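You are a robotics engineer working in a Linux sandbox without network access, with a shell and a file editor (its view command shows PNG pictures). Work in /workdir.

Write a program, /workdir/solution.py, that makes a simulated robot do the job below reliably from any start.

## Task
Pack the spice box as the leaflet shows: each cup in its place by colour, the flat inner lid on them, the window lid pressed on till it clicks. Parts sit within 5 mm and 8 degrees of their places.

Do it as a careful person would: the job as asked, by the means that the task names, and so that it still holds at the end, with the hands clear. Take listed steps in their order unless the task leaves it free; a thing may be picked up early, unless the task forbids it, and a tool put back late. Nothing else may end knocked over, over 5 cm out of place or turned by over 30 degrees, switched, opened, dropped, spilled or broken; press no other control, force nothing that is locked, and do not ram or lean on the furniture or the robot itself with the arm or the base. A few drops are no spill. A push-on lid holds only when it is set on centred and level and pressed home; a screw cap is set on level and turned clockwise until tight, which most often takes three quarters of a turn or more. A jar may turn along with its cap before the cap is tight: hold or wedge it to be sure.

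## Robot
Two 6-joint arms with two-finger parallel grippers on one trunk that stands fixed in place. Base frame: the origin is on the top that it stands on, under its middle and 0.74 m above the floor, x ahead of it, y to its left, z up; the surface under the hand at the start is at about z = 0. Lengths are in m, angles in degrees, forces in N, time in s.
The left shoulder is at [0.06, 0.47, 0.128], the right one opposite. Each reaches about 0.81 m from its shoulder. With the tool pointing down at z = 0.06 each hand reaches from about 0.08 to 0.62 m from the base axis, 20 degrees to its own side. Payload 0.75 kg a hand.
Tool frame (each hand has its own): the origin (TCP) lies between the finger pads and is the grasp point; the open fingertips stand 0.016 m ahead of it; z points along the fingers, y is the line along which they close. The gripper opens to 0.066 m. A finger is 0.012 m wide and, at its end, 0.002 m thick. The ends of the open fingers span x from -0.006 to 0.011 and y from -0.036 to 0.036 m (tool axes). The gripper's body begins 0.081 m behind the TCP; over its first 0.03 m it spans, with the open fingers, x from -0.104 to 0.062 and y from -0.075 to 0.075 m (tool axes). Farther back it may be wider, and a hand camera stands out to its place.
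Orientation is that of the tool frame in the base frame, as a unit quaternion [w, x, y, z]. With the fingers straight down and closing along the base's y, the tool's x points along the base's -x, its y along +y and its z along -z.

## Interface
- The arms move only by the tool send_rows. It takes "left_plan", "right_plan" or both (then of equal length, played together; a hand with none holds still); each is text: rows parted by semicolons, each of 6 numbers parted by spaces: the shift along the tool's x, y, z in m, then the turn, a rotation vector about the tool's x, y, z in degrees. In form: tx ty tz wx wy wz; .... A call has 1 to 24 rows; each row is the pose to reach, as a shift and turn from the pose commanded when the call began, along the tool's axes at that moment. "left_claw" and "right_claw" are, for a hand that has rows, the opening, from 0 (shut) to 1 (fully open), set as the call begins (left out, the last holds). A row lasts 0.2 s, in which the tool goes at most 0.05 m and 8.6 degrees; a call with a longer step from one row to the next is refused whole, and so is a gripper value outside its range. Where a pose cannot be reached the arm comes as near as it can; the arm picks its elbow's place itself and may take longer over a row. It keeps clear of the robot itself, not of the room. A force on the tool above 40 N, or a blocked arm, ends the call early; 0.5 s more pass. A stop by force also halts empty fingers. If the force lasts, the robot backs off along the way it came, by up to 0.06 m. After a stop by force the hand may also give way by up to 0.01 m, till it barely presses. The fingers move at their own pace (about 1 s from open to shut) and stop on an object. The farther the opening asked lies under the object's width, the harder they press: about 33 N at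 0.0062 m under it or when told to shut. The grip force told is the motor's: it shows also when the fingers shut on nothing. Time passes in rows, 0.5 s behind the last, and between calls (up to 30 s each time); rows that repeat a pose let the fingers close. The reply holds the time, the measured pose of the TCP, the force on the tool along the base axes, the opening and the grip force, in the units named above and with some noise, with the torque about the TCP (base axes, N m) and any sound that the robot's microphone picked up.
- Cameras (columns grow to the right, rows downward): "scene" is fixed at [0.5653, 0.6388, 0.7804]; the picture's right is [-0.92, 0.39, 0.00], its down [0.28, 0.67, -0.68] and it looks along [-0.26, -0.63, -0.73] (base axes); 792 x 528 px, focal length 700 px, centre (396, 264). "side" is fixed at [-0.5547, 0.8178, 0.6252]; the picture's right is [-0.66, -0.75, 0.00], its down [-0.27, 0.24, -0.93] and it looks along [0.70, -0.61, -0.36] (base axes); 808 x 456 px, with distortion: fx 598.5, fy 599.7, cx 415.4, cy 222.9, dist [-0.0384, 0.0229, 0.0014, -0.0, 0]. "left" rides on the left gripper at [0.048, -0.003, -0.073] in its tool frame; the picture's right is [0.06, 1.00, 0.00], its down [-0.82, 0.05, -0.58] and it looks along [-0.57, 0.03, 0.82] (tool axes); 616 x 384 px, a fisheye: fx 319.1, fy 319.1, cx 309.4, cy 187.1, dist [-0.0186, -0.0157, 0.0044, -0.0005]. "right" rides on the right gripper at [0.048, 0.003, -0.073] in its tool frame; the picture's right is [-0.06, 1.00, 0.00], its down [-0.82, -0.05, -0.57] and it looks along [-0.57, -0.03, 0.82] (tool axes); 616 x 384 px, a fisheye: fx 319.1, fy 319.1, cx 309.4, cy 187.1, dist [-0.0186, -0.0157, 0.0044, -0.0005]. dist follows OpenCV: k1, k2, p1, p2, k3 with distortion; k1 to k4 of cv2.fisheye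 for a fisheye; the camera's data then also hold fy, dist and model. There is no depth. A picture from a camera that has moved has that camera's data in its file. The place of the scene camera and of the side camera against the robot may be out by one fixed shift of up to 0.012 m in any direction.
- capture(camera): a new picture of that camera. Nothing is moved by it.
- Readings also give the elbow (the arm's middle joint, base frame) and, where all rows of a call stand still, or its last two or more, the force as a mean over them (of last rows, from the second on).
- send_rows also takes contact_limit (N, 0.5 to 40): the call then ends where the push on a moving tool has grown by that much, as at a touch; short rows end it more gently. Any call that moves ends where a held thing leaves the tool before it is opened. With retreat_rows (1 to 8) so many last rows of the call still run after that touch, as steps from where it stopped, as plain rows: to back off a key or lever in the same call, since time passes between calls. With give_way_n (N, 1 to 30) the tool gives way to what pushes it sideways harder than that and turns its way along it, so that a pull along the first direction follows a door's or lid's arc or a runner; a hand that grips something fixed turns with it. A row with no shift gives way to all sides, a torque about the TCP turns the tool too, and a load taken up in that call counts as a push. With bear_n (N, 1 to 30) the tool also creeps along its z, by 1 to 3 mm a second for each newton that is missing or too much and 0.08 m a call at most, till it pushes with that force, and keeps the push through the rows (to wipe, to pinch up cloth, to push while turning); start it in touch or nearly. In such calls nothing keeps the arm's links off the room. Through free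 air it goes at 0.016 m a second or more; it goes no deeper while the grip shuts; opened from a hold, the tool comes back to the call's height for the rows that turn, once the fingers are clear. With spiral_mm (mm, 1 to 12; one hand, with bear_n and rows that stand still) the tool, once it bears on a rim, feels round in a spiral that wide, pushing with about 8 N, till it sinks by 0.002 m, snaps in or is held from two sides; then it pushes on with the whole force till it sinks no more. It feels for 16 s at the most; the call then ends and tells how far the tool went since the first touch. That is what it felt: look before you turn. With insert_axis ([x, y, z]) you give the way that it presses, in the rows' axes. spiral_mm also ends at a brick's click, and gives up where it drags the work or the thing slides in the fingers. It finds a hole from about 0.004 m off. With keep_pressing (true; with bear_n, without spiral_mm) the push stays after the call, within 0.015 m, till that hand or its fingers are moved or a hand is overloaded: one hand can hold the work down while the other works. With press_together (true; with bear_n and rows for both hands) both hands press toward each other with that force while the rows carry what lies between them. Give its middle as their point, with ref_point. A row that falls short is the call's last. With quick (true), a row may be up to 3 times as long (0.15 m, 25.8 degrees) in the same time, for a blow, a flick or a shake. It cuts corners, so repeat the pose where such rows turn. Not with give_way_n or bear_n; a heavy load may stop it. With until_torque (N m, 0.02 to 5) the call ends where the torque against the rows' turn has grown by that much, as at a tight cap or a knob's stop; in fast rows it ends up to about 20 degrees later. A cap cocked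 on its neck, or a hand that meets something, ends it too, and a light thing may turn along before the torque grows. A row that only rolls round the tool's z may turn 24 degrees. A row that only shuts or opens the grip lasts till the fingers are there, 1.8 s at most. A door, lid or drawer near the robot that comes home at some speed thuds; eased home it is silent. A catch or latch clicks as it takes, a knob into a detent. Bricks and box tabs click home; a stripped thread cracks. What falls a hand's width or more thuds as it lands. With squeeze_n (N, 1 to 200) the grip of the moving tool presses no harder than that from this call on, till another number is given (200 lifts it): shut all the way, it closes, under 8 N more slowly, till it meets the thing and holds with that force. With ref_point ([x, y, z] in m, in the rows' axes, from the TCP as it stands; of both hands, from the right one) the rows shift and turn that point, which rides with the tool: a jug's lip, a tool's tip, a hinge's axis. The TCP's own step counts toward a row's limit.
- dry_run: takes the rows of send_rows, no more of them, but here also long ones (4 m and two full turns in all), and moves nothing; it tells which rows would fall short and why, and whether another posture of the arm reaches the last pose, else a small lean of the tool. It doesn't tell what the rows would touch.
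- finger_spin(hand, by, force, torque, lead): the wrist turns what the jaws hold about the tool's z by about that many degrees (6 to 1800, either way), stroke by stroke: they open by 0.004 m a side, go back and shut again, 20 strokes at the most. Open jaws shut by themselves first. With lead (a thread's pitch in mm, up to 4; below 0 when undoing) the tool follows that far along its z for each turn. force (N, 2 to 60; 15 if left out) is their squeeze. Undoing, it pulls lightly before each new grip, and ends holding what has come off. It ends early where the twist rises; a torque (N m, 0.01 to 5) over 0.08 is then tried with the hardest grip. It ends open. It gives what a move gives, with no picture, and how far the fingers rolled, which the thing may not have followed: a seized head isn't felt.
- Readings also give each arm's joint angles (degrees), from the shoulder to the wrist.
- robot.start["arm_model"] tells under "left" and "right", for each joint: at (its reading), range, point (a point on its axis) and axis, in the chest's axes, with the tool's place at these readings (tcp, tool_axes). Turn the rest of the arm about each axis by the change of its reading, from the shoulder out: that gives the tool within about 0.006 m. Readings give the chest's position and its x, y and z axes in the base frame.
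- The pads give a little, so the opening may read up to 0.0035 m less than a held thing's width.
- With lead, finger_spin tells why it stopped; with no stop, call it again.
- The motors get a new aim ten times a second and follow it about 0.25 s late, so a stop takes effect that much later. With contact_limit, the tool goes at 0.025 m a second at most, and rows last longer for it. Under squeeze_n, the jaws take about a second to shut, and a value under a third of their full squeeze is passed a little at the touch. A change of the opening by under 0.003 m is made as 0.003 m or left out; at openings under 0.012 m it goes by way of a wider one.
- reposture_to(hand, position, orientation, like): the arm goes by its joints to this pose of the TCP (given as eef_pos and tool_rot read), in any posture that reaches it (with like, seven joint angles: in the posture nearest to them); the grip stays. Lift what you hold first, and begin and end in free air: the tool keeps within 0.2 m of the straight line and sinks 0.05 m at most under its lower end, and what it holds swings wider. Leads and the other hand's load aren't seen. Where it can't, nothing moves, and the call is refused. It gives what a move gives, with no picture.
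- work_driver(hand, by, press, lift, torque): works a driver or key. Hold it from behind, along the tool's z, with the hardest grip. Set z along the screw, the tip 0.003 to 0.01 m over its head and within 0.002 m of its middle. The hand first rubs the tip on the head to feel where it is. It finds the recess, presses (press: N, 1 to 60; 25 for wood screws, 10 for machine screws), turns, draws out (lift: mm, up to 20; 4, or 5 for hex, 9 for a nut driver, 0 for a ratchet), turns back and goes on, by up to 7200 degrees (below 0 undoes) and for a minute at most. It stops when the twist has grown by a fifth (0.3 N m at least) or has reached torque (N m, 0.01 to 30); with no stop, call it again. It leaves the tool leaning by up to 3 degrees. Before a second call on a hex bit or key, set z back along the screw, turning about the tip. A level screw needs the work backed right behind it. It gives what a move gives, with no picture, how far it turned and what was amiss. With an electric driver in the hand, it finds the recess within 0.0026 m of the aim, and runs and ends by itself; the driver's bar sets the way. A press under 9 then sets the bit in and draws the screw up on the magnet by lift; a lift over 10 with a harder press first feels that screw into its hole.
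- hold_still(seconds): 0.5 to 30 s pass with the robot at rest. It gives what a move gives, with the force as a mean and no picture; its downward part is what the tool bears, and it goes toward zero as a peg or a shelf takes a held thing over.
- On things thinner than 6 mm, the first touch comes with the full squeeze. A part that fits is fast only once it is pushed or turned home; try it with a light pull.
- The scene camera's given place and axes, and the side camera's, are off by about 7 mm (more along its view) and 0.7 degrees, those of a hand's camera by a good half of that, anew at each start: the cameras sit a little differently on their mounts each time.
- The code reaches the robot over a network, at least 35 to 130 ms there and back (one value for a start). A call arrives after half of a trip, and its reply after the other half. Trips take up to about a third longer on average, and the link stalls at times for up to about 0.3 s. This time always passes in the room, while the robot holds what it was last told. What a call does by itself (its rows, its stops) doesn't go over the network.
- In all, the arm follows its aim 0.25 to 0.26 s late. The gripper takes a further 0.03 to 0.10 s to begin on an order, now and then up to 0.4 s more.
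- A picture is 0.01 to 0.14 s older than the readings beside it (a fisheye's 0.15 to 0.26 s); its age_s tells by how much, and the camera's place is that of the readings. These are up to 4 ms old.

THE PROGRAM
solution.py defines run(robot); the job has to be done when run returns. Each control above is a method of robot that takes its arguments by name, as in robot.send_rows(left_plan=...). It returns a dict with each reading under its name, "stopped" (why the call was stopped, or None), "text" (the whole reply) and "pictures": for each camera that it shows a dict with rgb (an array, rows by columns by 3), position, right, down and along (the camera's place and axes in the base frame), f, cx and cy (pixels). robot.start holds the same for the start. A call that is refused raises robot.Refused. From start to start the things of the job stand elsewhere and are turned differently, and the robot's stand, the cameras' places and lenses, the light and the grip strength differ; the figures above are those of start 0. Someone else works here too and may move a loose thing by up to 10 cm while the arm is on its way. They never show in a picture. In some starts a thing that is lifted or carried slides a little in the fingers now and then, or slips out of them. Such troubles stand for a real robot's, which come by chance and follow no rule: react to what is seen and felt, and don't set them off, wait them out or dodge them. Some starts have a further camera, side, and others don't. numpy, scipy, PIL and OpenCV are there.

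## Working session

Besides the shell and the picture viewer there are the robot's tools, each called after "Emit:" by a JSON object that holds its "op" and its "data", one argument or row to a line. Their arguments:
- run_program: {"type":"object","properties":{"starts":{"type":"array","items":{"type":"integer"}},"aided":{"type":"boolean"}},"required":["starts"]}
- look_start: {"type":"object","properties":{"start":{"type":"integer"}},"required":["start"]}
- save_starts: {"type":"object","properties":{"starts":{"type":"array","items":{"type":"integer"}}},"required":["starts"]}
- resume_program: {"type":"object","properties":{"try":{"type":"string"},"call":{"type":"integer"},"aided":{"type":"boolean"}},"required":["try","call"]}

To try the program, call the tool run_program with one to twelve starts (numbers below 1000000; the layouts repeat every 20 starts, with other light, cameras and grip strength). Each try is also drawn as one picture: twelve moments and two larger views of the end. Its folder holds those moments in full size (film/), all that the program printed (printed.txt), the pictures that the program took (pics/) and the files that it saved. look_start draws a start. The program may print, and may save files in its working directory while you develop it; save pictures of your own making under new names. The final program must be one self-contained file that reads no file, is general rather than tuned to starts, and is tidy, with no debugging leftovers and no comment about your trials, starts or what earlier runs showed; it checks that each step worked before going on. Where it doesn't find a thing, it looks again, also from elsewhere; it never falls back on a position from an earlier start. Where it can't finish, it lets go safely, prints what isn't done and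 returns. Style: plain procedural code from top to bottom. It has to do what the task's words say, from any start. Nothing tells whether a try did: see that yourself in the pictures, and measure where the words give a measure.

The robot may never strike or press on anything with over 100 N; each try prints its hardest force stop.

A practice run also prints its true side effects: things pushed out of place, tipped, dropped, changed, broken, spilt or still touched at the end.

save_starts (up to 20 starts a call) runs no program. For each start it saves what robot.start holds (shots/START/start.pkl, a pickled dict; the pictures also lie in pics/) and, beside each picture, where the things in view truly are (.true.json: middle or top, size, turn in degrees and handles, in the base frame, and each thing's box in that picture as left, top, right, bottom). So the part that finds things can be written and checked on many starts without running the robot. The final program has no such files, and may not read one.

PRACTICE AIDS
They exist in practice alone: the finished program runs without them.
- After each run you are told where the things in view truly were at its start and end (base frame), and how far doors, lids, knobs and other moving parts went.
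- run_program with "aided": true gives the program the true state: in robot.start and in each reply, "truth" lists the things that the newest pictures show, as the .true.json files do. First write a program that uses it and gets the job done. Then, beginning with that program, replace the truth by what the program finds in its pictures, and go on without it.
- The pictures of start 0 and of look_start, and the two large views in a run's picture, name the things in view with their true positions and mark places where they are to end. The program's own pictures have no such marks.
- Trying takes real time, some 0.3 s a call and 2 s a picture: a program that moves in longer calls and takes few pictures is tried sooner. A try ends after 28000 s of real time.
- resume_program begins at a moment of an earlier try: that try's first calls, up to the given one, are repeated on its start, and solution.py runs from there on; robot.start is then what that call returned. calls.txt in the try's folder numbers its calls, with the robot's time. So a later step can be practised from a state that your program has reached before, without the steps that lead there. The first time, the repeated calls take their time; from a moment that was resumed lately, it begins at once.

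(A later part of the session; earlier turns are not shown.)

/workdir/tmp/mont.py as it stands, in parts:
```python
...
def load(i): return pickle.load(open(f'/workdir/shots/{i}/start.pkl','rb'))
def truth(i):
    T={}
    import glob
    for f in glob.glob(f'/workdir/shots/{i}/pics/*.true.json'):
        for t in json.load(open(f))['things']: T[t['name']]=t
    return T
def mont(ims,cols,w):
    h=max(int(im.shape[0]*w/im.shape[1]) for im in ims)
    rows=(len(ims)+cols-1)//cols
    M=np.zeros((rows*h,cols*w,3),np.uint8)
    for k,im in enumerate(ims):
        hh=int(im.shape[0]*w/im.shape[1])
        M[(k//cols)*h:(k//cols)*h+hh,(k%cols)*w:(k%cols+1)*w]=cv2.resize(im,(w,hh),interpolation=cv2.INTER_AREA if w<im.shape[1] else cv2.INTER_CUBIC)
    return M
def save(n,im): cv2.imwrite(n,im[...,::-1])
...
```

View /workdir/tmp/sc0.png

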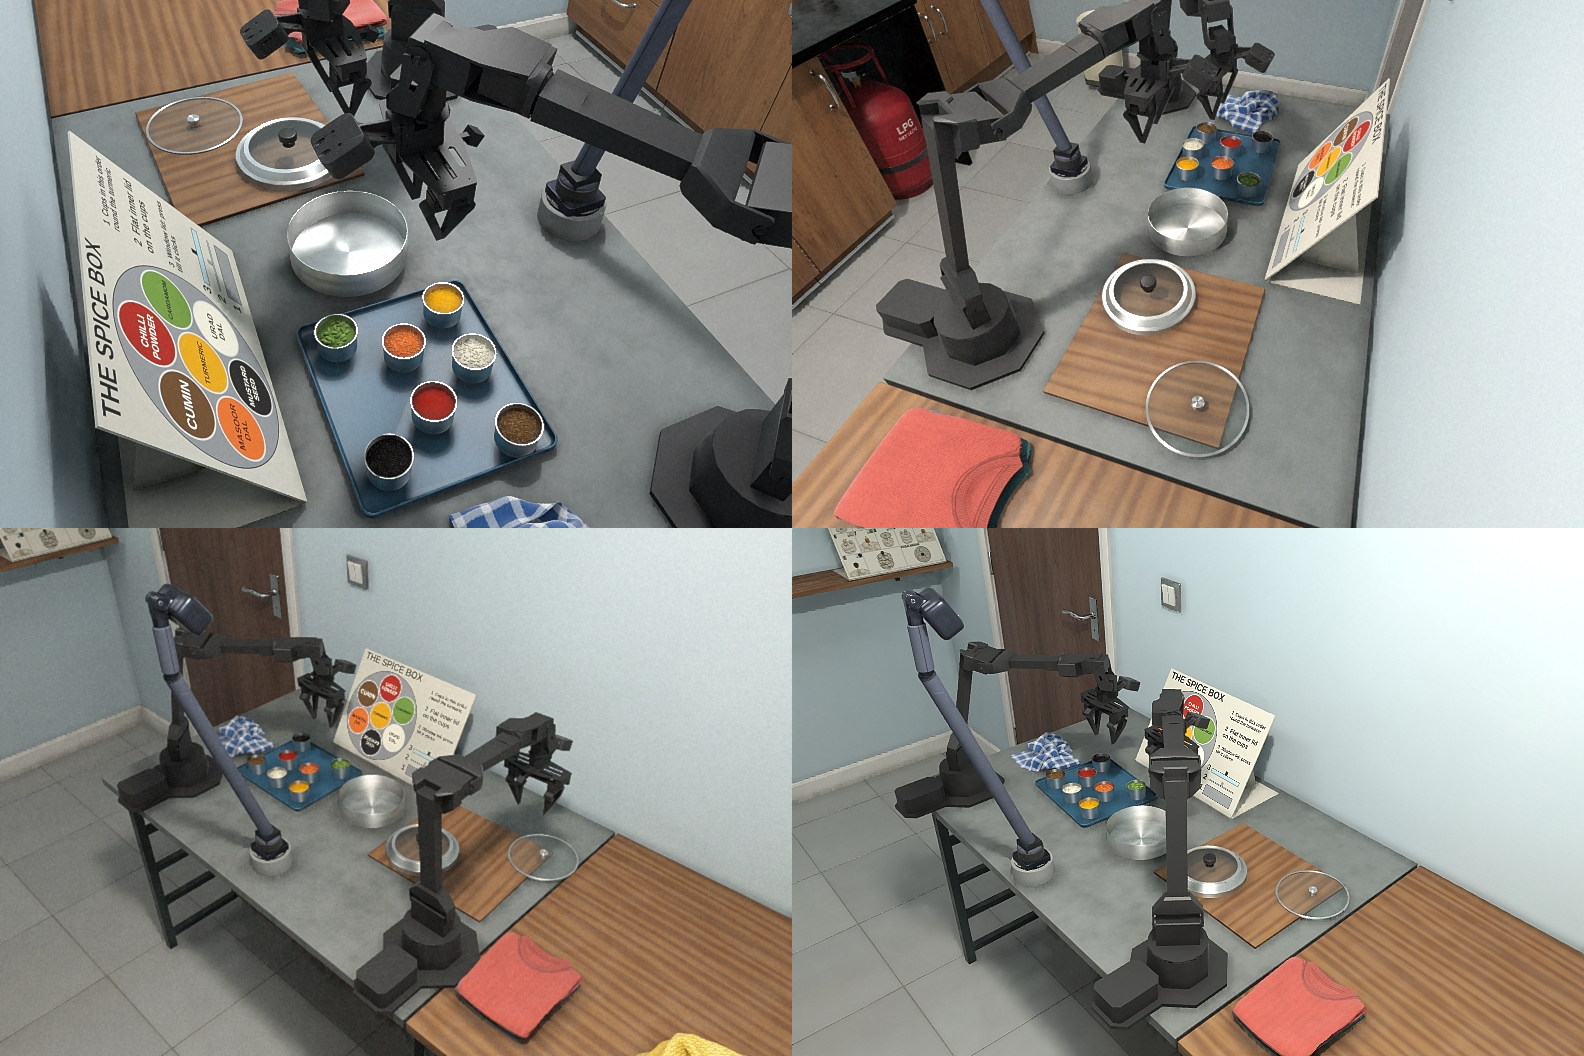

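```bash
cd /workdir; cat > tmp/a.py <<'E'
import sys; sys.path.insert(0,'tmp')
from mont import *
save('tmp/l.png',mont([load(i)['pictures']['left']['rgb'][::-1,::-1] for i in range(20)],4,480))
for i in range(20):
    T=truth(i); s=load(i)
    tr=np.array(T['spice cup tray']['centre'])
    print(i,' '.join(f"{n[:4]}({(t['centre'][0])*1000:.0f},{(t['centre'][1])*1000:.0f})" for n,t in sorted(T.items()) if n.endswith('cup')), s['left_eef_pos'],s['right_eef_pos'])
E
python3 tmp/a.py
```

```text
0 card(423,98) chil(350,242) cumi(270,309) maso(348,146) must(427,288) turm(270,101) urad(272,196) [0.3243, 0.1396, 0.2504] [0.3185, -0.1509, 0.2168]
1 card(422,102) chil(340,242) cumi(262,286) maso(344,146) must(415,292) turm(263,115) urad(251,199) [0.3322, 0.1169, 0.2159] [0.2654, -0.1135, 0.2776]
2 card(373,155) chil(297,298) cumi(220,345) maso(297,202) must(387,345) turm(220,155) urad(220,250) [0.3183, 0.1521, 0.2176] [0.3959, -0.4693, 0.2134]
3 card(401,105) chil(336,253) cumi(263,306) maso(329,158) must(416,294) turm(248,117) urad(256,212) [0.3269, 0.1325, 0.2177] [0.3252, -0.1363, 0.2176]
4 card(376,146) chil(300,274) cumi(222,335) maso(300,192) must(352,354) turm(223,145) urad(222,240) [0.3165, 0.1568, 0.2541] [0.3962, -0.4698, 0.2479]
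5 card(391,47) chil(314,207) cumi(228,247) maso(312,111) must(391,253) turm(234,66) urad(218,164) [0.3497, 0.0428, 0.2161] [0.3079, -0.1729, 0.279]
6 card(440,116) chil(355,254) cumi(275,296) maso(361,158) must(428,306) turm(287,107) urad(281,202) [0.3268, 0.1322, 0.2685] [0.3155, -0.1576, 0.2177]
7 card(417,98) chil(341,241) cumi(264,288) maso(341,145) must(417,288) turm(264,98) urad(264,193) [0.3275, 0.1296, 0.2161] [0.3279, -0.1299, 0.2155]
8 card(455,62) chil(377,204) cumi(288,268) maso(378,108) must(453,252) turm(302,60) urad(301,155) [0.329, 0.1259, 0.2172] [0.315, -0.1584, 0.2179]
9 card(394,67) chil(307,204) cumi(227,246) maso(314,109) must(394,273) turm(241,56) urad(234,151) [0.3468, 0.0641, 0.2152] [0.3033, -0.1812, 0.2833]
10 card(384,145) chil(307,297) cumi(233,349) maso(300,201) must(386,307) turm(220,159) urad(214,248) [0.3656, 0.2011, 0.2163] [0.3954, -0.4708, 0.2099]
11 card(423,106) chil(342,246) cumi(248,280) maso(345,150) must(416,296) turm(270,101) urad(267,196) [0.3329, 0.1144, 0.2162] [0.3308, -0.1229, 0.2164]
12 card(407,166) chil(321,303) cumi(241,344) maso(328,207) must(393,355) turm(255,155) urad(248,249) [0.367, 0.274, 0.2175] [0.3954, -0.471, 0.2122]
13 card(361,53) chil(296,201) cumi(223,254) maso(289,106) must(375,242) turm(208,65) urad(196,153) [0.3371, 0.101, 0.2159] [0.2888, -0.204, 0.2935]
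14 card(434,142) chil(333,292) cumi(235,349) maso(340,196) must(418,360) turm(267,143) urad(253,260) [0.3666, 0.1987, 0.2172] [0.2738, -0.0909, 0.2737]
15 card(415,167) chil(336,308) cumi(258,354) maso(338,212) must(411,357) turm(262,164) urad(266,238) [0.3106, 0.1676, 0.2657] [0.347, -0.0645, 0.2152]
16 card(427,112) chil(330,260) cumi(253,306) maso(332,164) must(406,309) turm(256,116) urad(254,211) [0.3341, 0.1143, 0.2662] [0.3169, -0.1546, 0.2176]
17 card(419,146) chil(346,291) cumi(270,340) maso(344,195) must(427,324) turm(266,150) urad(268,245) [0.3227, 0.1418, 0.2169] [0.3364, -0.1041, 0.2155]
18 card(375,41) chil(303,186) cumi(228,235) maso(301,90) must(381,231) turm(222,45) urad(225,140) [0.3416, 0.0882, 0.2538] [0.3303, -0.2558, 0.2665]
19 card(403,96) chil(340,245) cumi(255,308) maso(332,149) must(420,285) turm(251,109) urad(259,204) [0.3217, 0.1441, 0.2394] [0.3222, -0.1432, 0.2164]
```

View /workdir/tmp/l.png

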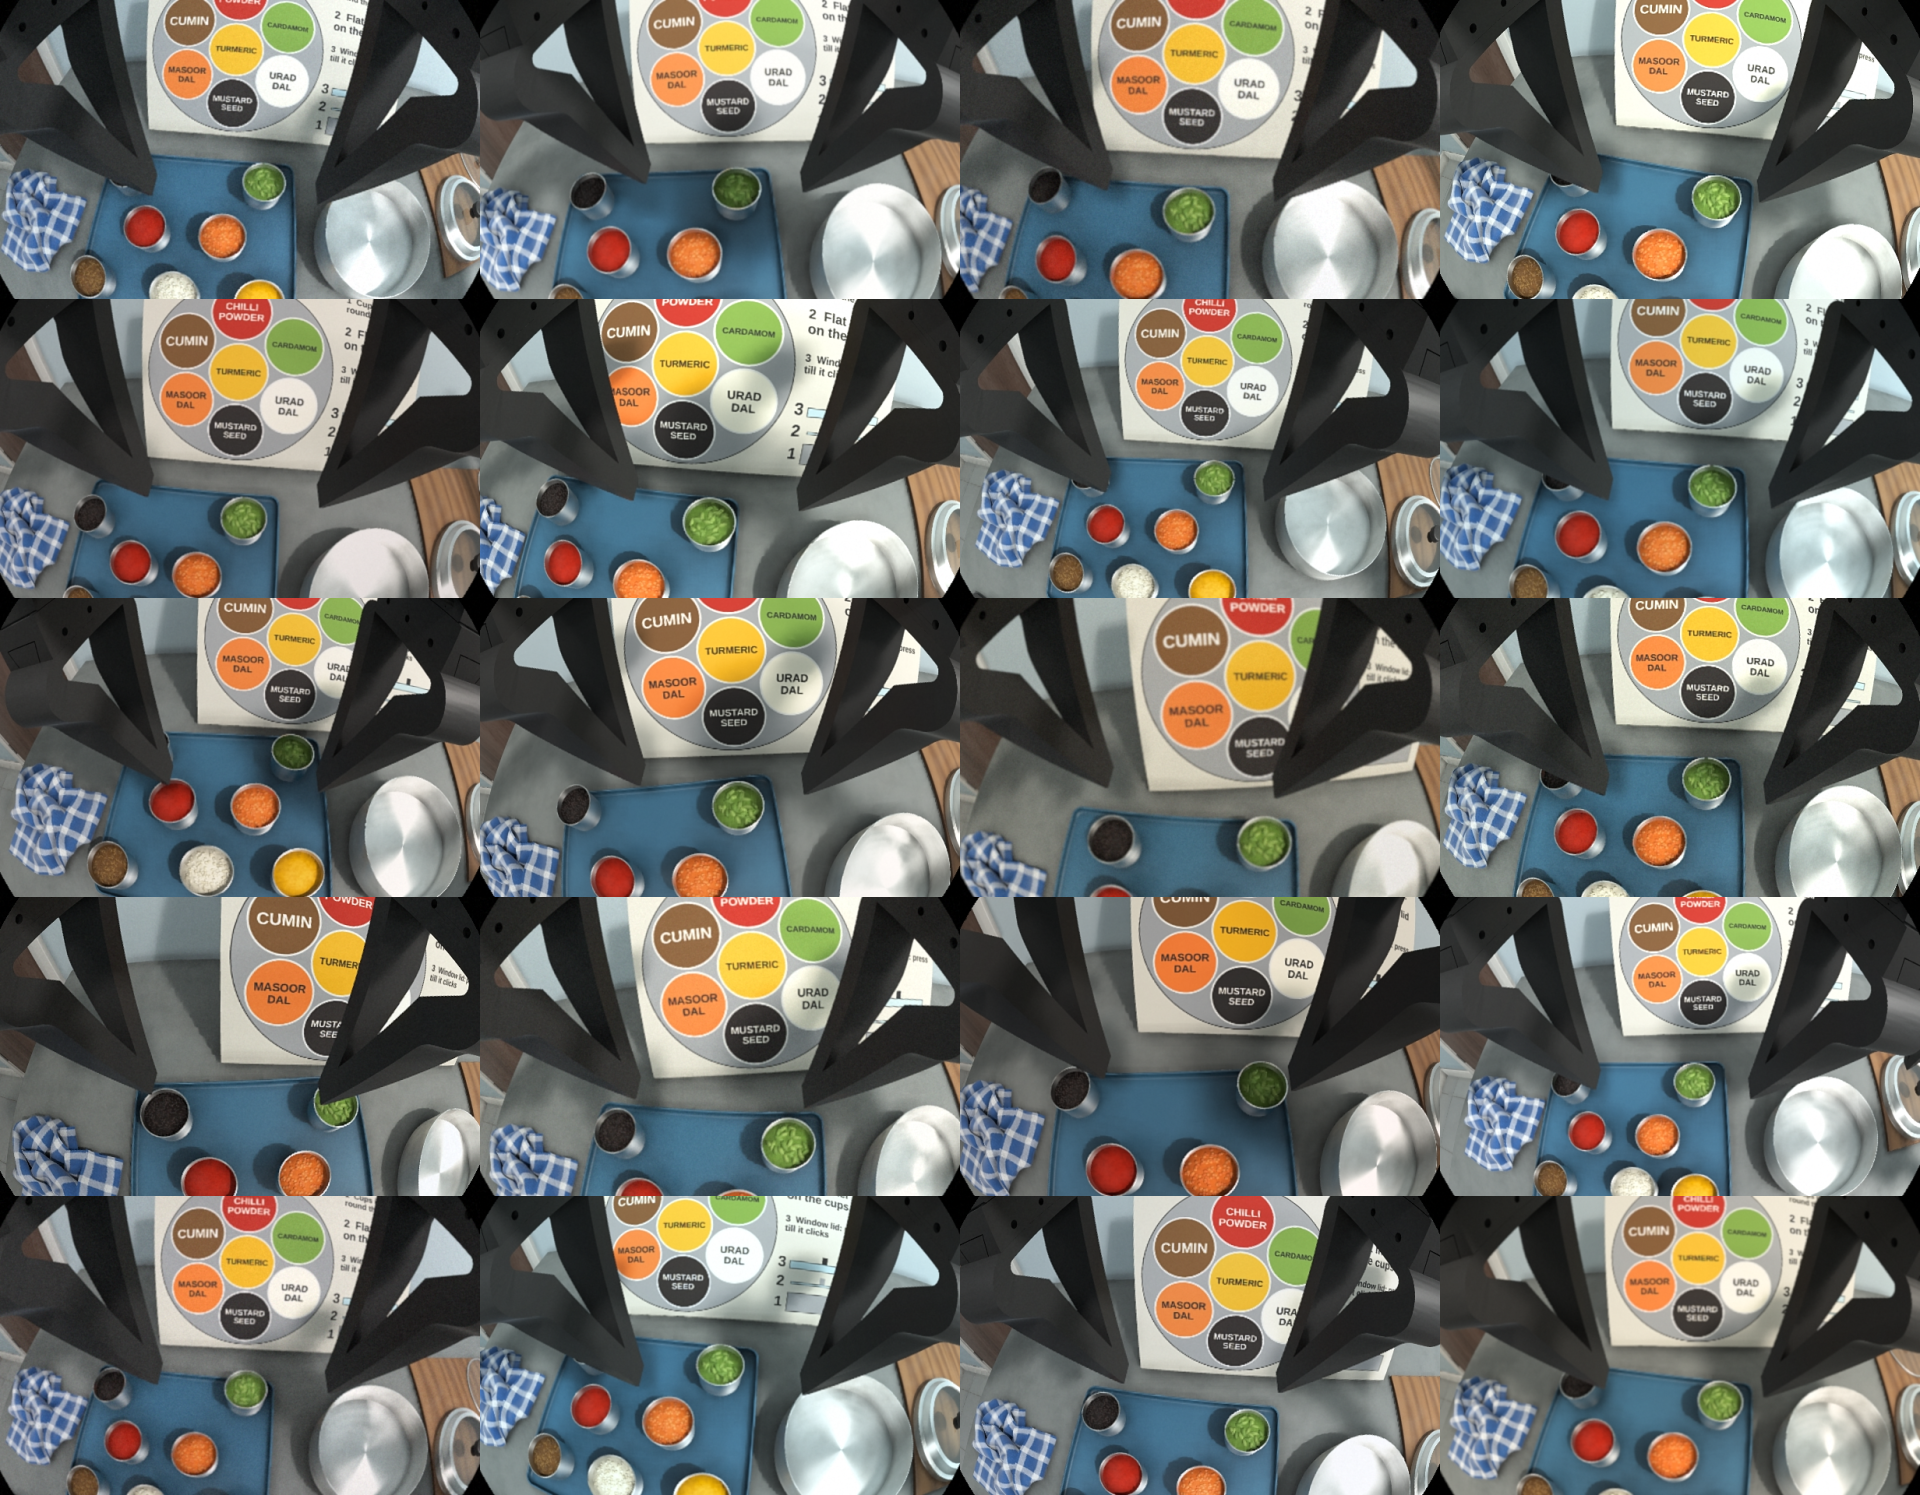

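```bash
cd /workdir
cat > solution.py <<'E'
import numpy as np, pickle, time
from scipy.spatial.transform import Rotation as Rot
LOG=[]
def pose(r,h):
    q=r[h+'_tool_rot']; return np.array(r[h+'_eef_pos']), Rot.from_quat([q[1],q[2],q[3],q[0]]).as_matrix()
def orient(yaw,lean):
    return (Rot.from_euler('z',yaw,degrees=True)*Rot.from_euler('y',180-lean,degrees=True)).as_matrix()
def run(robot):
    cmd={h:pose(robot.start,h) for h in('left','right')}
    def go(h,p,R,claw=None,step=0.02,hold=1):
        p0,R0=cmd[h]; p=np.array(p,float)
        d=R0.T@(p-p0); w=Rot.from_matrix(R0.T@R).as_rotvec(degrees=True)
        n=int(max(1,np.ceil(np.linalg.norm(d)/step),np.ceil(np.linalg.norm(w)/7)))
        rows=[np.r_[d,w]*min(1,(i+1)/n) for i in range(n+hold)]
        kw={h+'_plan':'; '.join(' '.join('%.5f'%v for v in r) for r in rows)}
        if claw is not None: kw[h+'_claw']=claw
        t=time.time()
        r=robot.send_rows(**kw); cmd[h]=(p,R)
        pm,Rm=pose(r,h)
        print(h,'cmd',p.round(4),'err',((pm-p)*1000).round(1),Rot.from_matrix(Rm@R.T).as_rotvec(degrees=True).round(2),r['stopped'],list(r['pictures']),r[h+'_ft_force'],r[h+'_opening'],'%.1fs'%(time.time()-t))
        LOG.append(('go',h,p,R,{k:v for k,v in r.items() if k!='pictures'}))
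        return r
    def cap(c):
        t=time.time(); r=robot.capture(camera=c); LOG.append(('cap',c,dict(r))); print('cap %.1f'%(time.time()-t)); return r
    r=go('left',[0.2,0.2,0.2],orient(0,0)); print(r['text']); print(r.keys())
    r=cap('left'); print(r['text']); print(r.keys()); print({k:v for k,v in r['pictures']['left'].items() if k!='rgb'})
    print(robot.dry_run(left_plan='0 0 0.01 0 0 0; 0 -0.5 0 0 0 0'))
    go('left',[0.27,0.2,0.2],orient(0,-20)); cap('left')
    go('left',[0.33,0.2,0.15],orient(0,-10)); cap('left')
    go('left',[0.348,0.146,0.10],orient(0,0)); cap('left')
    go('left',[0.348,0.146,0.08],orient(0,0)); cap('left')
    for k in range(1,9): go('left',[0.348+0.001*k,0.146,0.08],orient(0,0))
    cap('left')
    for k in range(7,-9,-1): go('left',[0.348+0.001*k,0.146,0.08],orient(0,0))
    cap('left')
    go('left',[0.3,0.25,0.2],orient(0,0))
    go('right',[0.30,-0.064,0.15],orient(0,0)); cap('right')
    go('right',[0.32,-0.064,0.09],orient(0,0)); cap('right')
    for c in (0.75,0.5,0.25,0.0):
        go('right',[0.32,-0.064,0.09],orient(0,0),claw=c,hold=4); cap('right')
    go('right',[0.33,-0.314,0.15],orient(0,0),claw=1); cap('right')
    go('right',[0.364,-0.314,0.10],orient(0,0)); cap('right')
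    go('right',[0.46,-0.465,0.15],orient(0,0)); cap('right')
    go('right',[0.498,-0.465,0.07],orient(0,0)); cap('right')
    cap('scene')
    pickle.dump(LOG,open('log.pkl','wb'))
E
```

```text
(no output)
```

Emit:
{"op": "run_program", "data": {
  "starts": [0],
  "aided": true
}}

```text
start 0: the program ran to its end; ended at 55 s after 59 calls; force stops 0; side effects: none; picture: runs/002_start0/film.png
truly, at the start (base frame, m): spice box middle [0.348, -0.064, 0.024], turned -91.0 degrees; turmeric cup middle [0.27, 0.101, 0.022], turned 89.0 degrees; chilli powder cup middle [0.35, 0.242, 0.022], turned 89.0 degrees; cardamom cup middle [0.423, 0.098, 0.022], turned 89.0 degrees; urad dal cup middle [0.272, 0.196, 0.022], turned 89.0 degrees; mustard seed cup middle [0.427, 0.288, 0.022], turned 89.0 degrees; masoor dal cup middle [0.348, 0.146, 0.022], turned 89.0 degrees; cumin cup middle [0.27, 0.309, 0.022], turned -167.0 degrees; flat inner lid middle [0.498, -0.465, 0.016], turned 94.0 degrees; window lid middle [0.364, -0.314, 0.033], turned 94.0 degrees; spice cup tray middle [0.347, 0.194, 0.006], turned -91.0 degrees; lid board middle [0.427, -0.386, 0.004], turned -86.0 degrees; spice box leaflet middle [0.615, 0.075, 0.133], turned -92.0 degrees; blue napkin middle [0.342, 0.469, 0.014], its own corners [[0.364, 0.5, 0.001], [0.417, 0.448, 0.002], [0.39, 0.417, 0.009], [0.25, 0.551, 0.001]], 33% lying open
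truly, at the end (base frame, m): spice box middle [0.348, -0.064, 0.024], turned -91.0 degrees; turmeric cup middle [0.27, 0.101, 0.022], turned 89.0 degrees; chilli powder cup middle [0.35, 0.242, 0.022], turned 89.0 degrees; cardamom cup middle [0.423, 0.098, 0.022], turned 89.0 degrees; urad dal cup middle [0.272, 0.196, 0.022], turned 89.0 degrees; mustard seed cup middle [0.427, 0.288, 0.022], turned 89.0 degrees; masoor dal cup middle [0.348, 0.146, 0.022], turned 89.0 degrees; cumin cup middle [0.27, 0.309, 0.022], turned -167.0 degrees; flat inner lid middle [0.498, -0.465, 0.016], turned 94.0 degrees; window lid middle [0.364, -0.314, 0.033], turned 94.0 degrees; lid board middle [0.427, -0.386, 0.004], turned -86.0 degrees; spice cup tray middle [0.347, 0.194, 0.006], turned -91.0 degrees; blue napkin middle [0.342, 0.469, 0.014], its own corners [[0.364, 0.5, 0.001], [0.417, 0.448, 0.002], [0.39, 0.417, 0.009], [0.25, 0.551, 0.001]], 33% lying open; spice box leaflet middle [0.615, 0.075, 0.133], turned -92.0 degrees; folded teal t-shirt middle [0.165, -0.715, 0.01], turned -91.0 degrees; folded red t-shirt middle [0.162, -0.719, 0.031], turned -89.0 degrees
23  0.11 -0.11] None [] [4.4, -5.2, 1.9] 0.066 0.7s
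left cmd [0.35  0.146 0.08 ] err [ 2.6 -0.8  0.1] [-0.23  0.11 -0.11] None [] [4.4, -5.5, 0.6] 0.066 0.6s
left cmd [0.349 0.146 0.08 ] err [ 1.  -1.  -1.7] [ 0.    0.34 -0.11] None [] [5.3, -6.1, 1.7] 0.066 0.6s
left cmd [0.348 0.146 0.08 ] err [ 1.8 -0.9 -2. ] [ 0.    0.34 -0.11] None [] [6.7, -6.1, -0.2] 0.066 0.8s
left cmd [0.347 0.146 0.08 ] err [ 1.5  0.  -3.5] [ 0.11  0.34 -0.11] None [] [7.1, -7.3, -0.2] 0.066 0.6s
left cmd [0.346 0.146 0.08 ] err [ 1.5 -0.6 -3.7] [ 0.23  0.34 -0.11] None [] [6.5, -7.1, 0.2] 0.066 0.6s
left cmd [0.345 0.146 0.08 ] err [ 2.4 -0.5 -3.7] [ 0.23  0.34 -0.11] None [] [6.5, -7.7, -0.5] 0.066 0.6s
left cmd [0.344 0.146 0.08 ] err [ 2.1 -1.4 -3.7] [ 0.23  0.34 -0.11] None [] [6.8, -6.9, 0.1] 0.066 0.6s
left cmd [0.343 0.146 0.08 ] err [ 1.3  0.  -5.1] [ 0.34  0.57 -0.11] None [] [8.2, -9.1, -1.3] 0.066 0.6s
left cmd [0.342 0.146 0.08 ] err [ 1.  -0.2 -5.2] [ 0.34  0.57 -0.11] None [] [7.8, -8.2, -1.0] 0.066 0.7s
left cmd [0.341 0.146 0.08 ] err [ 1.1 -0.5 -6.1] [ 0.34  0.57 -0.11] None [] [8.3, -8.6, -0.2] 0.066 0.6s
left cmd [0.34  0.146 0.08 ] err [ 1.  -1.3 -5.2] [ 0.34  0.46 -0.11] None [] [7.9, -8.6, -1.1] 0.066 0.6s
cap 0.7
left cmd [0.3  0.25 0.2 ] err [ 1.4 -2.9 -1.9] [-0.23  0.   -0.23] None [] [6.6, -6.0, 1.9] 0.066 1.5s
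right cmd [ 0.3   -0.064  0.15 ] err [-0.9 -3.4 -0.1] [-0.46  0.23  0.23] None [] [-6.0, -9.0, -1.8] 0.066 1.3s
cap 0.7
right cmd [ 0.32  -0.064  0.09 ] err [0.1 2.  5.6] [ 0.34 -0.34  0.  ] None [] [0.7, 2.8, 3.7] 0.066 1.0s
cap 0.7
right cmd [ 0.32  -0.064  0.09 ] err [0.8 1.5 4.9] [ 0.23 -0.23  0.11] None [] [0.4, 0.4, 2.6] 0.0499 1.1s
cap 0.8
right cmd [ 0.32  -0.064  0.09 ] err [0.7 1.3 4.6] [ 0.11 -0.23  0.11] None [] [-1.0, -1.5, 1.1] 0.0329 1.1s
cap 0.7
right cmd [ 0.32  -0.064  0.09 ] err [0.6 1.1 2.3] [ 0.23 -0.23  0.23] None [] [3.3, 4.3, 3.3] 0.017 1.0s
cap 0.7
right cmd [ 0.32  -0.064  0.09 ] err [0.  0.2 1.7] [-0.11  0.    0.23] None [] [-5.0, -8.3, -1.4] 0.0 1.0s
cap 1.0
right cmd [ 0.33  -0.314  0.15 ] err [ 2.9  2.2 -2.4] [0.11 0.23 0.11] None [] [7.9, 5.1, -0.1] 0.066 2.2s
cap 0.8
right cmd [ 0.364 -0.314  0.1  ] err [0.3 1.8 3.1] [ 0.46 -0.23  0.11] None [] [0.0, 0.9, 2.9] 0.066 0.9s
cap 0.9
right cmd [ 0.46  -0.465  0.15 ] err [-2.4  0.6 -1.8] [0.57 0.34 0.  ] None [] [-8.6, -0.7, -3.4] 0.066 1.8s
cap 0.8
right cmd [ 0.498 -0.465  0.07 ] err [-3.8  0.9 -1.5] [0.57 0.8  0.  ] None [] [-9.8, 0.3, 0.9] 0.066 1.2s
cap 0.8
cap 0.7
```

```bash
cd /workdir; ls runs/002_start0 runs/002_start0/pics; head -75 runs/002_start0/printed.txt | cut -c1-700; head -5 runs/002_start0/calls.txt | cut -c1-300
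cat > tmp/a.py <<'E'
import sys; sys.path.insert(0,'tmp')
from mont import *
L=pickle.load(open('runs/002_start0/log.pkl','rb'))
ims=[e[2]['pictures'][e[1]]['rgb'][::-1,::-1] for e in L if e[0]=='cap' and e[1]!='scene']
save('tmp/l.png',mont([ims[i] for i in (0,1,2,4,7,8,10,12,13,14,15,16)],3,616))
E
python3 tmp/a.py
```

```text
runs/002_start0:
calls.txt
film
film.png
log.pkl
pics
printed.txt
solution.py

runs/002_start0/pics:
000_left.json
000_left.png
000_right.json
000_right.png
000_scene.json
000_scene.png
000_side.json
000_side.png
002_left.json
002_left.png
005_left.json
005_left.png
008_left.json
008_left.png
010_left.json
010_left.png
012_left.json
012_left.png
022_left.json
022_left.png
042_left.json
042_left.png
046_right.json
046_right.png
048_right.json
048_right.png
051_right.json
051_right.png
053_right.json
053_right.png
055_right.json
055_right.png
058_right.json
058_right.png
060_right.json
060_right.png
063_right.json
063_right.png
065_right.json
065_right.png
067_right.json
067_right.png
068_scene.json
068_scene.png
left cmd [0.2 0.2 0.2] err [ 1.6 -1.2 -2.4] [ 0.23 -0.11  0.  ] None [] [5.2, -7.7, 3.2] 0.066 1.6s
time: 2.5
left_eef_pos: [0.2016, 0.1988, 0.1976]
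left_tool_rot: [0.001, 0.0, 1.0, 0.002]
left_ft_force: [5.2, -7.7, 3.2]
left_torque: [0.12, 0.16, -0.01]
left_opening: 0.066
left_grip_force: 0.1
left_joint angles: [62.5, -9.6, 0.0, 106.6, -0.1, 83.2, 62.5]
left_elbow: [0.064, 0.462, 0.4338]
right_eef_pos: [0.3187, -0.1511, 0.2169]
right_tool_rot: [-0.005, -0.002, 1.0, -0.006]
right_ft_force: [-1.1, -2.2, -0.8]
right_torque: [0.02, 0.1, 0.01]
right_opening: 0.066
right_grip_force: 0.0
right_joint angles: [50.9, 10.7, 0.0, 78.5, 0.0, 91.8, 50.7]
right_elbow: [0.1319, -0.3811, 0.4119]
left joints allow a turn about the tool's z of: [230.0, -110.0]
chest position: [0.0001, 0.0001, 0.128]
chest axes: [[1.0, 0.0, 0.0], [0.0, 1.0, 0.0], [0.0, 0.0, 1.0]]
dict_keys(['stopped', 'text', 'time', 'left_eef_pos', 'left_tool_rot', 'left_ft_force', 'left_torque', 'left_opening', 'left_grip_force', 'left_joint angles', 'left_elbow', 'right_eef_pos', 'right_tool_rot', 'right_ft_force', 'right_torque', 'right_opening', 'right_grip_force', 'right_joint angles', 'right_elbow', "left joints allow a turn about the tool's z of", 'chest position', 'chest axes', 'truth', 'pictures'])
cap 0.8
taken
dict_keys(['stopped', 'text', 'taken', 'truth', 'pictures'])
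{'position': array([0.1537, 0.1968, 0.2706]), 'right': array([-0.0603,  0.9982,  0.0022]), 'down': array([0.8155, 0.048 , 0.5768]), 'along': array([ 0.5755,  0.0365, -0.8169]), 'f': 319.1, 'cx': 309.4, 'cy': 187.1, 'fy': 319.1, 'dist': array([-0.0186, -0.0157,  0.0044, -0.0005]), 'model': 'fisheye', 'age_s': 0.167}
{'stopped': None, 'text': 'left hand would fall short: row 2 (row 2: the arm is stretched; short by 0.247 m and 0.0 degrees; no clear posture reaches the last pose from here)', 'left hand would fall short': 'row 2 (row 2: the arm is stretched; short by 0.247 m and 0.0 degrees; no clear posture reaches the last pose from here)', 'truth': [{'name': 'spice box', 'centre': [0.348, -0.064, 0.024], 'size': [0.179, 0.179, 0.048], 'yaw': -91.0, 'tilt': 0, 'foot_top_z': [0.0, 0.048]}, {'name': 'turmeric cup', 'centre': [0.27, 0.101, 0.022], 'size': [0.056, 0.056, 0.036], 'yaw': 89.0, 'tilt': 0, 'foot_top_z': [0.004, 0.04]}, {'name': 'chilli powder cup', 'centre': [0.35, 0.242, 0.022], 'size': [0.056,
left cmd [0.27 0.2  0.2 ] err [-0.6  1.3 -0.2] [-0.25 -0.19 -0.07] None [] [-6.1, 5.7, -4.3] 0.066 0.9s
cap 0.7
left cmd [0.33 0.2  0.15] err [ 0.2 -1.7  4.4] [-0.48 -0.48 -0.19] None [] [0.0, -1.0, 4.3] 0.066 0.9s
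cap 0.7
left cmd [0.348 0.146 0.1  ] err [-0.7  2.2  1.7] [-0.11  0.34 -0.23] None [] [-6.3, 7.3, -0.3] 0.066 1.0s
cap 0.7
left cmd [0.348 0.146 0.08 ] err [ 1.8 -0.8  5.9] [-0.69 -0.34 -0.11] None [] [1.7, -1.2, 3.7] 0.066 0.7s
cap 0.6
left cmd [0.349 0.146 0.08 ] err [ 0.5 -0.9  3.4] [-0.46 -0.11 -0.11] None [] [-2.7, 3.3, 1.1] 0.066 0.6s
left cmd [0.35  0.146 0.08 ] err [-0.5 -0.9  3.1] [-0.46 -0.11 -0.11] None [] [-2.9, 3.6, 1.4] 0.066 0.6s
left cmd [0.351 0.146 0.08 ] err [-1.6 -0.7  2.3] [-0.34  0.   -0.11] None [] [-5.4, 5.8, -0.6] 0.066 0.6s
left cmd [0.352 0.146 0.08 ] err [-2.5 -0.8  2.3] [-0.34  0.   -0.11] None [] [-5.0, 4.9, -0.6] 0.066 0.7s
left cmd [0.353 0.146 0.08 ] err [-2.4 -0.8  1.2] [-0.34  0.   -0.23] None [] [-7.2, 6.8, -0.5] 0.066 0.6s
left cmd [0.354 0.146 0.08 ] err [-2.3 -0.8  1.1] [-0.34  0.11 -0.23] None [] [-7.5, 6.8, -0.6] 0.066 0.6s
left cmd [0.355 0.146 0.08 ] err [-2.4 -1.   1.5] [-0.34  0.   -0.23] None [] [-6.6, 7.1, -1.0] 0.066 0.6s
left cmd [0.356 0.146 0.08 ] err [-2.4 -1.   1.1] [-0.34  0.   -0.23] None [] [-6.1, 7.0, -0.4] 0.066 0.6s
cap 0.7
left cmd [0.355 0.146 0.08 ] err [-1.3 -1.1  1.1] [-0.34  0.   -0.23] None [] [-3.5, 2.9, -1.2] 0.066 0.6s
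left cmd [0.354 0.146 0.08 ] err [-0.2 -1.1  1.2] [-0.34  0.   -0.23] None [] [-1.9, 2.3, 0.0] 0.066 0.7s
left cmd [0.353 0.146 0.08 ] err [ 0.8 -1.   1.1] [-0.34  0.   -0.23] None [] [0.7, -0.1, 0.9] 0.066 0.6s
left cmd [0.352 0.146 0.08 ] err [ 1.7 -0.9  1. ] [-0.34  0.   -0.23] None [] [3.8, -4.1, 0.7] 0.066 0.6s
left cmd [0.351 0.146 0.08 ] err [ 1.7 -0.9  0.1] [-0.23  0.11 -0.11] None [] [4.4, -5.2, 1.9] 0.066 0.7s
left cmd [0.35  0.146 0.08 ] err [ 2.6 -0.8  0.1] [-0.23  0.11 -0.11] None [] [4.4, -5.5, 0.6] 0.066 0.6s
left cmd [0.349 0.146 0.08 ] err [ 1.  -1.  -1.7] [ 0.    0.34 -0.11] None [] [5.3, -6.1, 1.7] 0.066 0.6s
left cmd [0.348 0.146 0.08 ] err [ 1.8 -0.9 -2. ] [ 0.    0.34 -0.11] None [] [6.7, -6.1, -0.2] 0.066 0.8s
left cmd [0.347 0.146 0.08 ] err [ 1.5  0.  -3.5] [ 0.11  0.34 -0.11] None [] [7.1, -7.3, -0.2] 0.066 0.6s
left cmd [0.346 0.146 0.08 ] err [ 1.5 -0.6 -3.7] [ 0.23  0.34 -0.11] None [] [6.5, -7.1, 0.2] 0.066 0.6s
left cmd [0.345 0.146 0.08 ] err [ 2.4 -0.5 -3.7] [ 0.23  0.34 -0.11] None [] [6.5, -7.7, -0.5] 0.066 0.6s
left cmd [0.344 0.146 0.08 ] err [ 2.1 -1.4 -3.7] [ 0.23  0.34 -0.11] None [] [6.8, -6.9, 0.1] 0.066 0.6s
left cmd [0.343 0.146 0.08 ] err [ 1.3  0.  -5.1] [ 0.34  0.57 -0.11] None [] [8.2, -9.1, -1.3] 0.066 0.6s
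left cmd [0.342 0.146 0.08 ] err [ 1.  -0.2 -5.2] [ 0.34  0.57 -0.11] None [] [7.8, -8.2, -1.0] 0.066 0.7s
left cmd [0.341 0.146 0.08 ] err [ 1.1 -0.5 -6.1] [ 0.34  0.57 -0.11] None [] [8.3, -8.6, -0.2] 0.066 0.6s
left cmd [0.34  0.146 0.08 ] err [ 1.  -1.3 -5.2] [ 0.34  0.46 -0.11] None [] [7.9, -8.6, -1.1] 0.066 0.6s
cap 0.7
left cmd [0.3  0.25 0.2 ] err [ 1.4 -2.9 -1.9] [-0.23  0.   -0.23] None [] [6.6, -6.0, 1.9] 0.066 1.5s
right cmd [ 0.3   -0.064  0.15 ] err [-0.9 -3.4 -0.1] [-0.46  0.23  0.23] None [] [-6.0, -9.0, -1.8] 0.066 1.3s
cap 0.7
right cmd [ 0.32  -0.064  0.09 ] err [0.1 2.  5.6] [ 0.34 -0.34  0.  ] None [] [0.7, 2.8, 3.7] 0.066 1.0s
cap 0.7
right cmd [ 0.32  -0.064  0.09 ] err [0.8 1.5 4.9] [ 0.23 -0.23  0.11] None [] [0.4, 0.4, 2.6] 0.0499 1.1s
cap 0.8
right cmd [ 0.32  -0.064  0.09 ] err [0.7 1.3 4.6] [ 0.11 -0.23  0.11] None [] [-1.0, -1.5, 1.1] 0.0329 1.1s
cap 0.7
right cmd [ 0.32  -0.064  0.09 ] err [0.6 1.1 2.3] [ 0.23 -0.23  0.23] None [] [3.3, 4.3, 3.3] 0.017 1.0s
cap 0.7
right cmd [ 0.32  -0.064  0.09 ] err [0.  0.2 1.7] [-0.11  0.    0.23] None [] [-5.0, -8.3, -1.4] 0.0 1.0s
cap 1.0
right cmd [ 0.33  -0.314  0.15 ] err [ 2.9  2.2 -2.4] [0.11 0.23 0.11] None [] [7.9, 5.1, -0.1] 0.066 2.2s
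1 2.5 s send_rows
2 2.6 s capture
3 2.6 s dry_run
4 4.2 s send_rows
5 4.2 s capture
```

View /workdir/tmp/l.png

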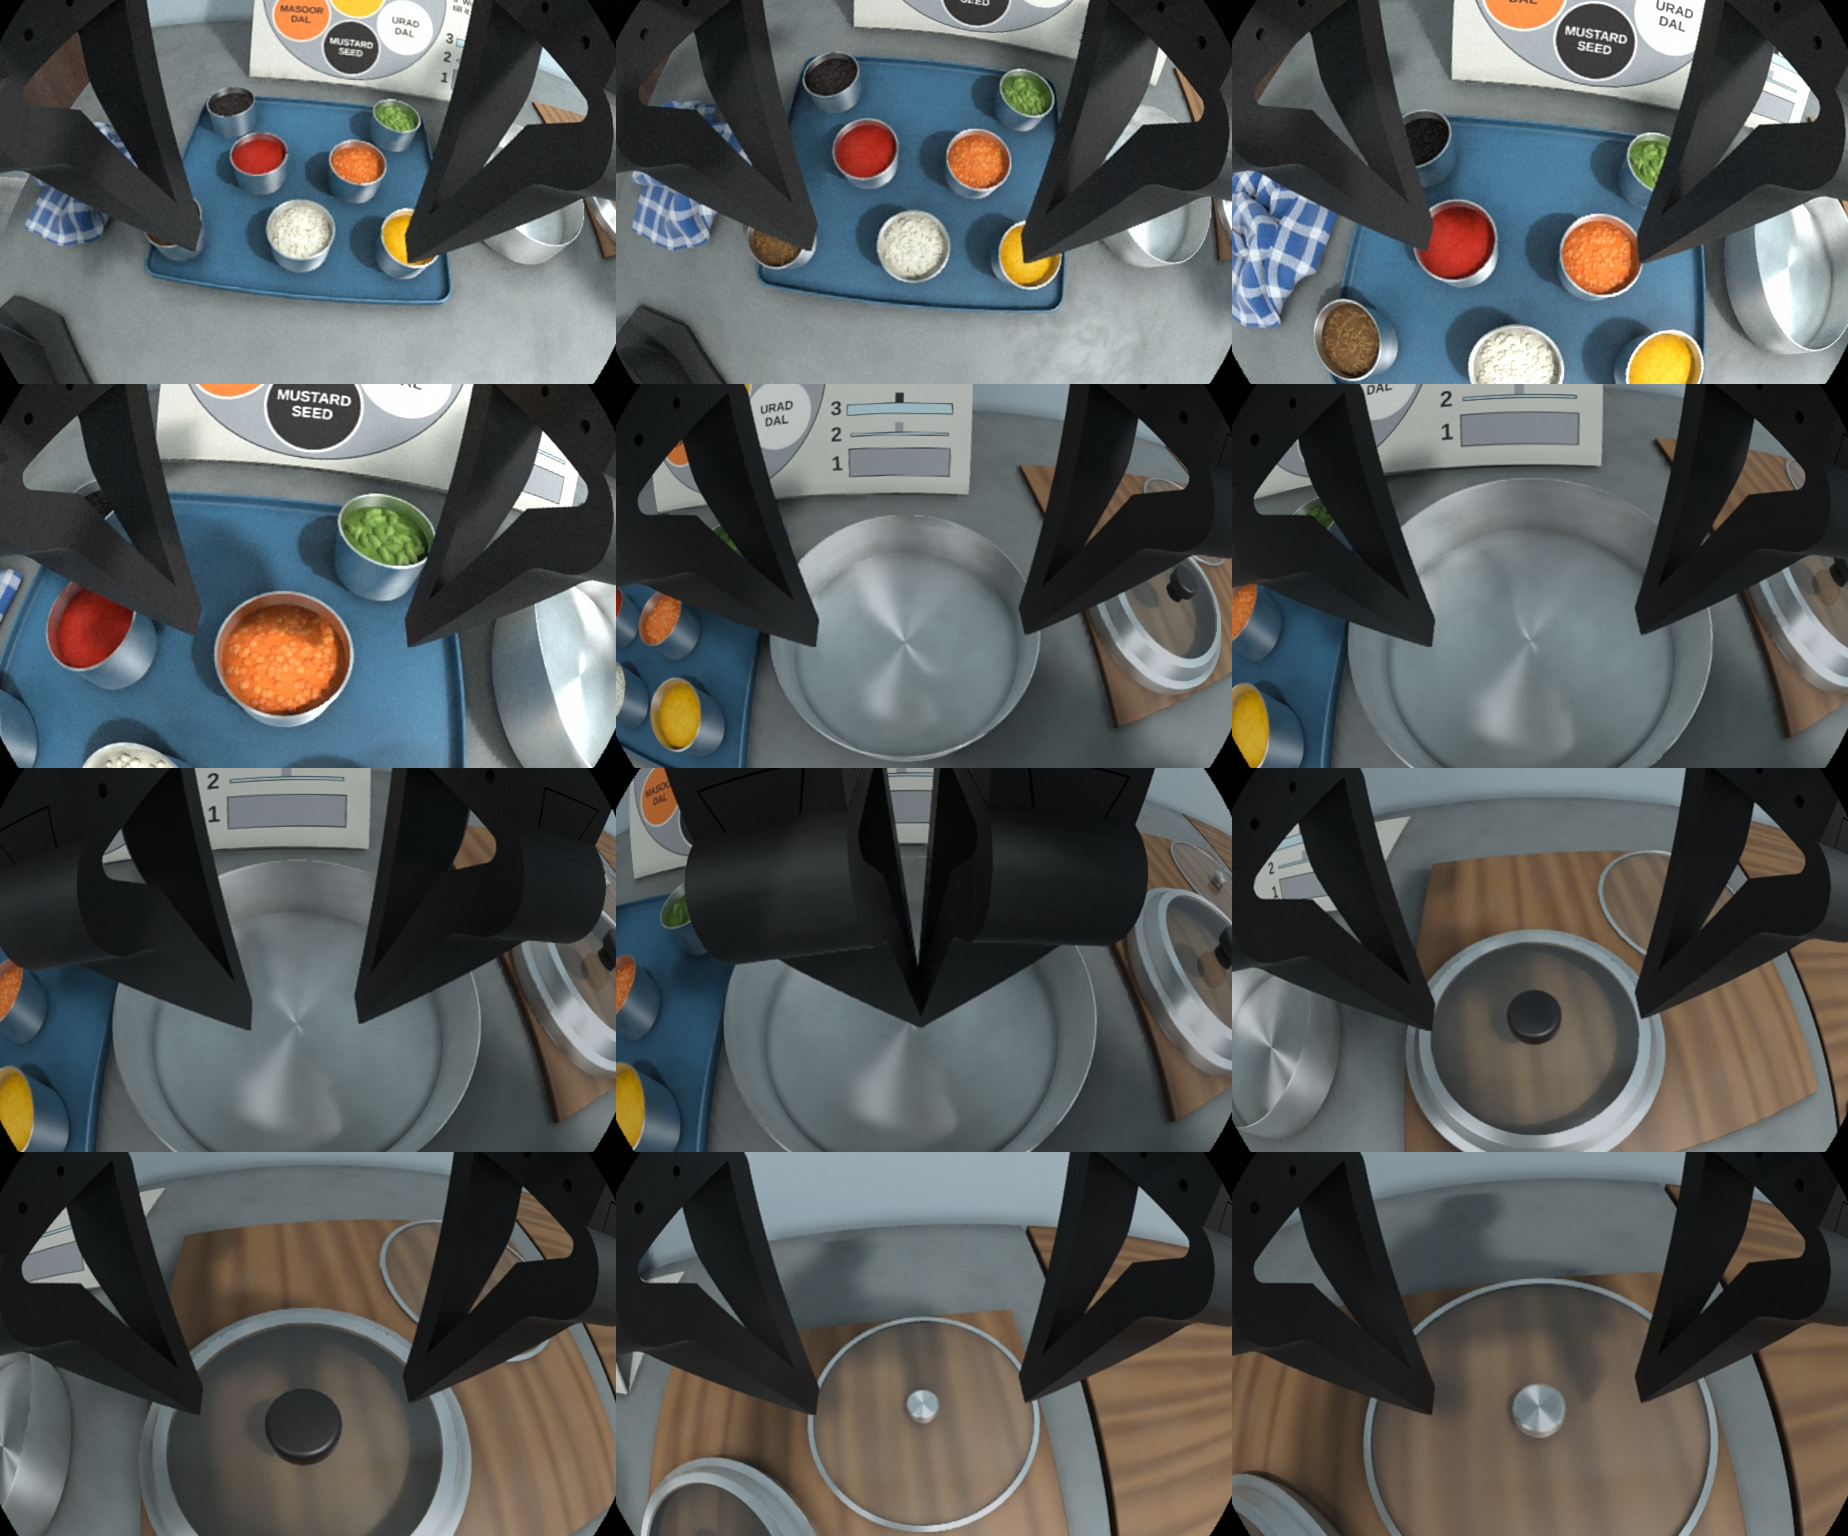

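```bash
cd /workdir; cat > tmp/geo.py <<'E'
import numpy as np, cv2
from scipy.spatial.transform import Rotation as Rot
def campose(p): return np.array(p['position'],float), np.stack([p['right'],p['down'],p['along']],1)
def proj(p,Pc):
    Pc=np.asarray(Pc); r=np.hypot(Pc[...,0],Pc[...,1])+1e-12; th=np.arctan2(r,Pc[...,2]); k=p['dist']; t2=th*th
    d=th*(1+t2*(k[0]+t2*(k[1]+t2*(k[2]+t2*k[3]))))
    return np.stack([p['f']*d*Pc[...,0]/r+p['cx'],p['fy']*d*Pc[...,1]/r+p['cy']],-1)
def unproj(p,uv):
    uv=np.asarray(uv,float); x=(uv[...,0]-p['cx'])/p['f']; y=(uv[...,1]-p['cy'])/p['fy']; d=np.hypot(x,y)+1e-12; th=d.copy(); k=p['dist']
    for _ in range(8):
        t2=th*th; th=d/(1+t2*(k[0]+t2*(k[1]+t2*(k[2]+t2*k[3]))))
    return np.stack([np.sin(th)*x/d,np.sin(th)*y/d,np.cos(th)],-1)
def circ(c,r,n=120):
    a=np.arange(n)*2*np.pi/n; return np.array(c)+r*np.stack([np.cos(a),np.sin(a),0*a],1)
def draw(im,uv,s=1,col=(255,0,255),rad=1):
    for u,v in np.reshape(uv,(-1,2)):
        if abs(u)<5000 and abs(v)<5000: cv2.circle(im,(int(round(((u+.5)*s-.5)*16)),int(round(((v+.5)*s-.5)*16))),int(rad*16),col,-1,cv2.LINE_AA,4)
E
cat > tmp/a.py <<'E'
import sys; sys.path.insert(0,'tmp')
from mont import *; from geo import *
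L=pickle.load(open('runs/002_start0/log.pkl','rb'))
P=[e[2]['pictures'][e[1]] for e in L if e[0]=='cap' and e[1]!='scene']
T=truth(0); out=[]
for i,box in ((4,(180,20,440,200)),(8,(120,0,420,208)),(14,(130,0,430,208)),(16,(180,40,440,220))):
    p=P[i]; t,R=campose(p); s=3
    im=cv2.resize(p['rgb'],None,fx=s,fy=s,interpolation=cv2.INTER_CUBIC)
    im=(255*(im/255.)**0.7).astype(np.uint8)
    for n,o in T.items():
        if n.endswith('cup') or n=='spice box': draw(im,proj(p,(circ([*o['centre'][:2],o['foot_top_z'][1]],o['size'][0]/2,60)-t)@R),s)
        if n.endswith('lid'): draw(im,proj(p,(circ([*o['centre'][:2],o['foot_top_z'][0]],o['size'][0]/2,60)-t)@R),s); draw(im,proj(p,(circ([*o['centre'][:2],o['foot_top_z'][1]],0.0005,6)-t)@R),s)
    out.append(im[box[1]*s:box[3]*s,box[0]*s:box[2]*s][::-1,::-1])
save('tmp/l.png',mont(out,2,800))
E
python3 tmp/a.py
```

```text
(no output)
```

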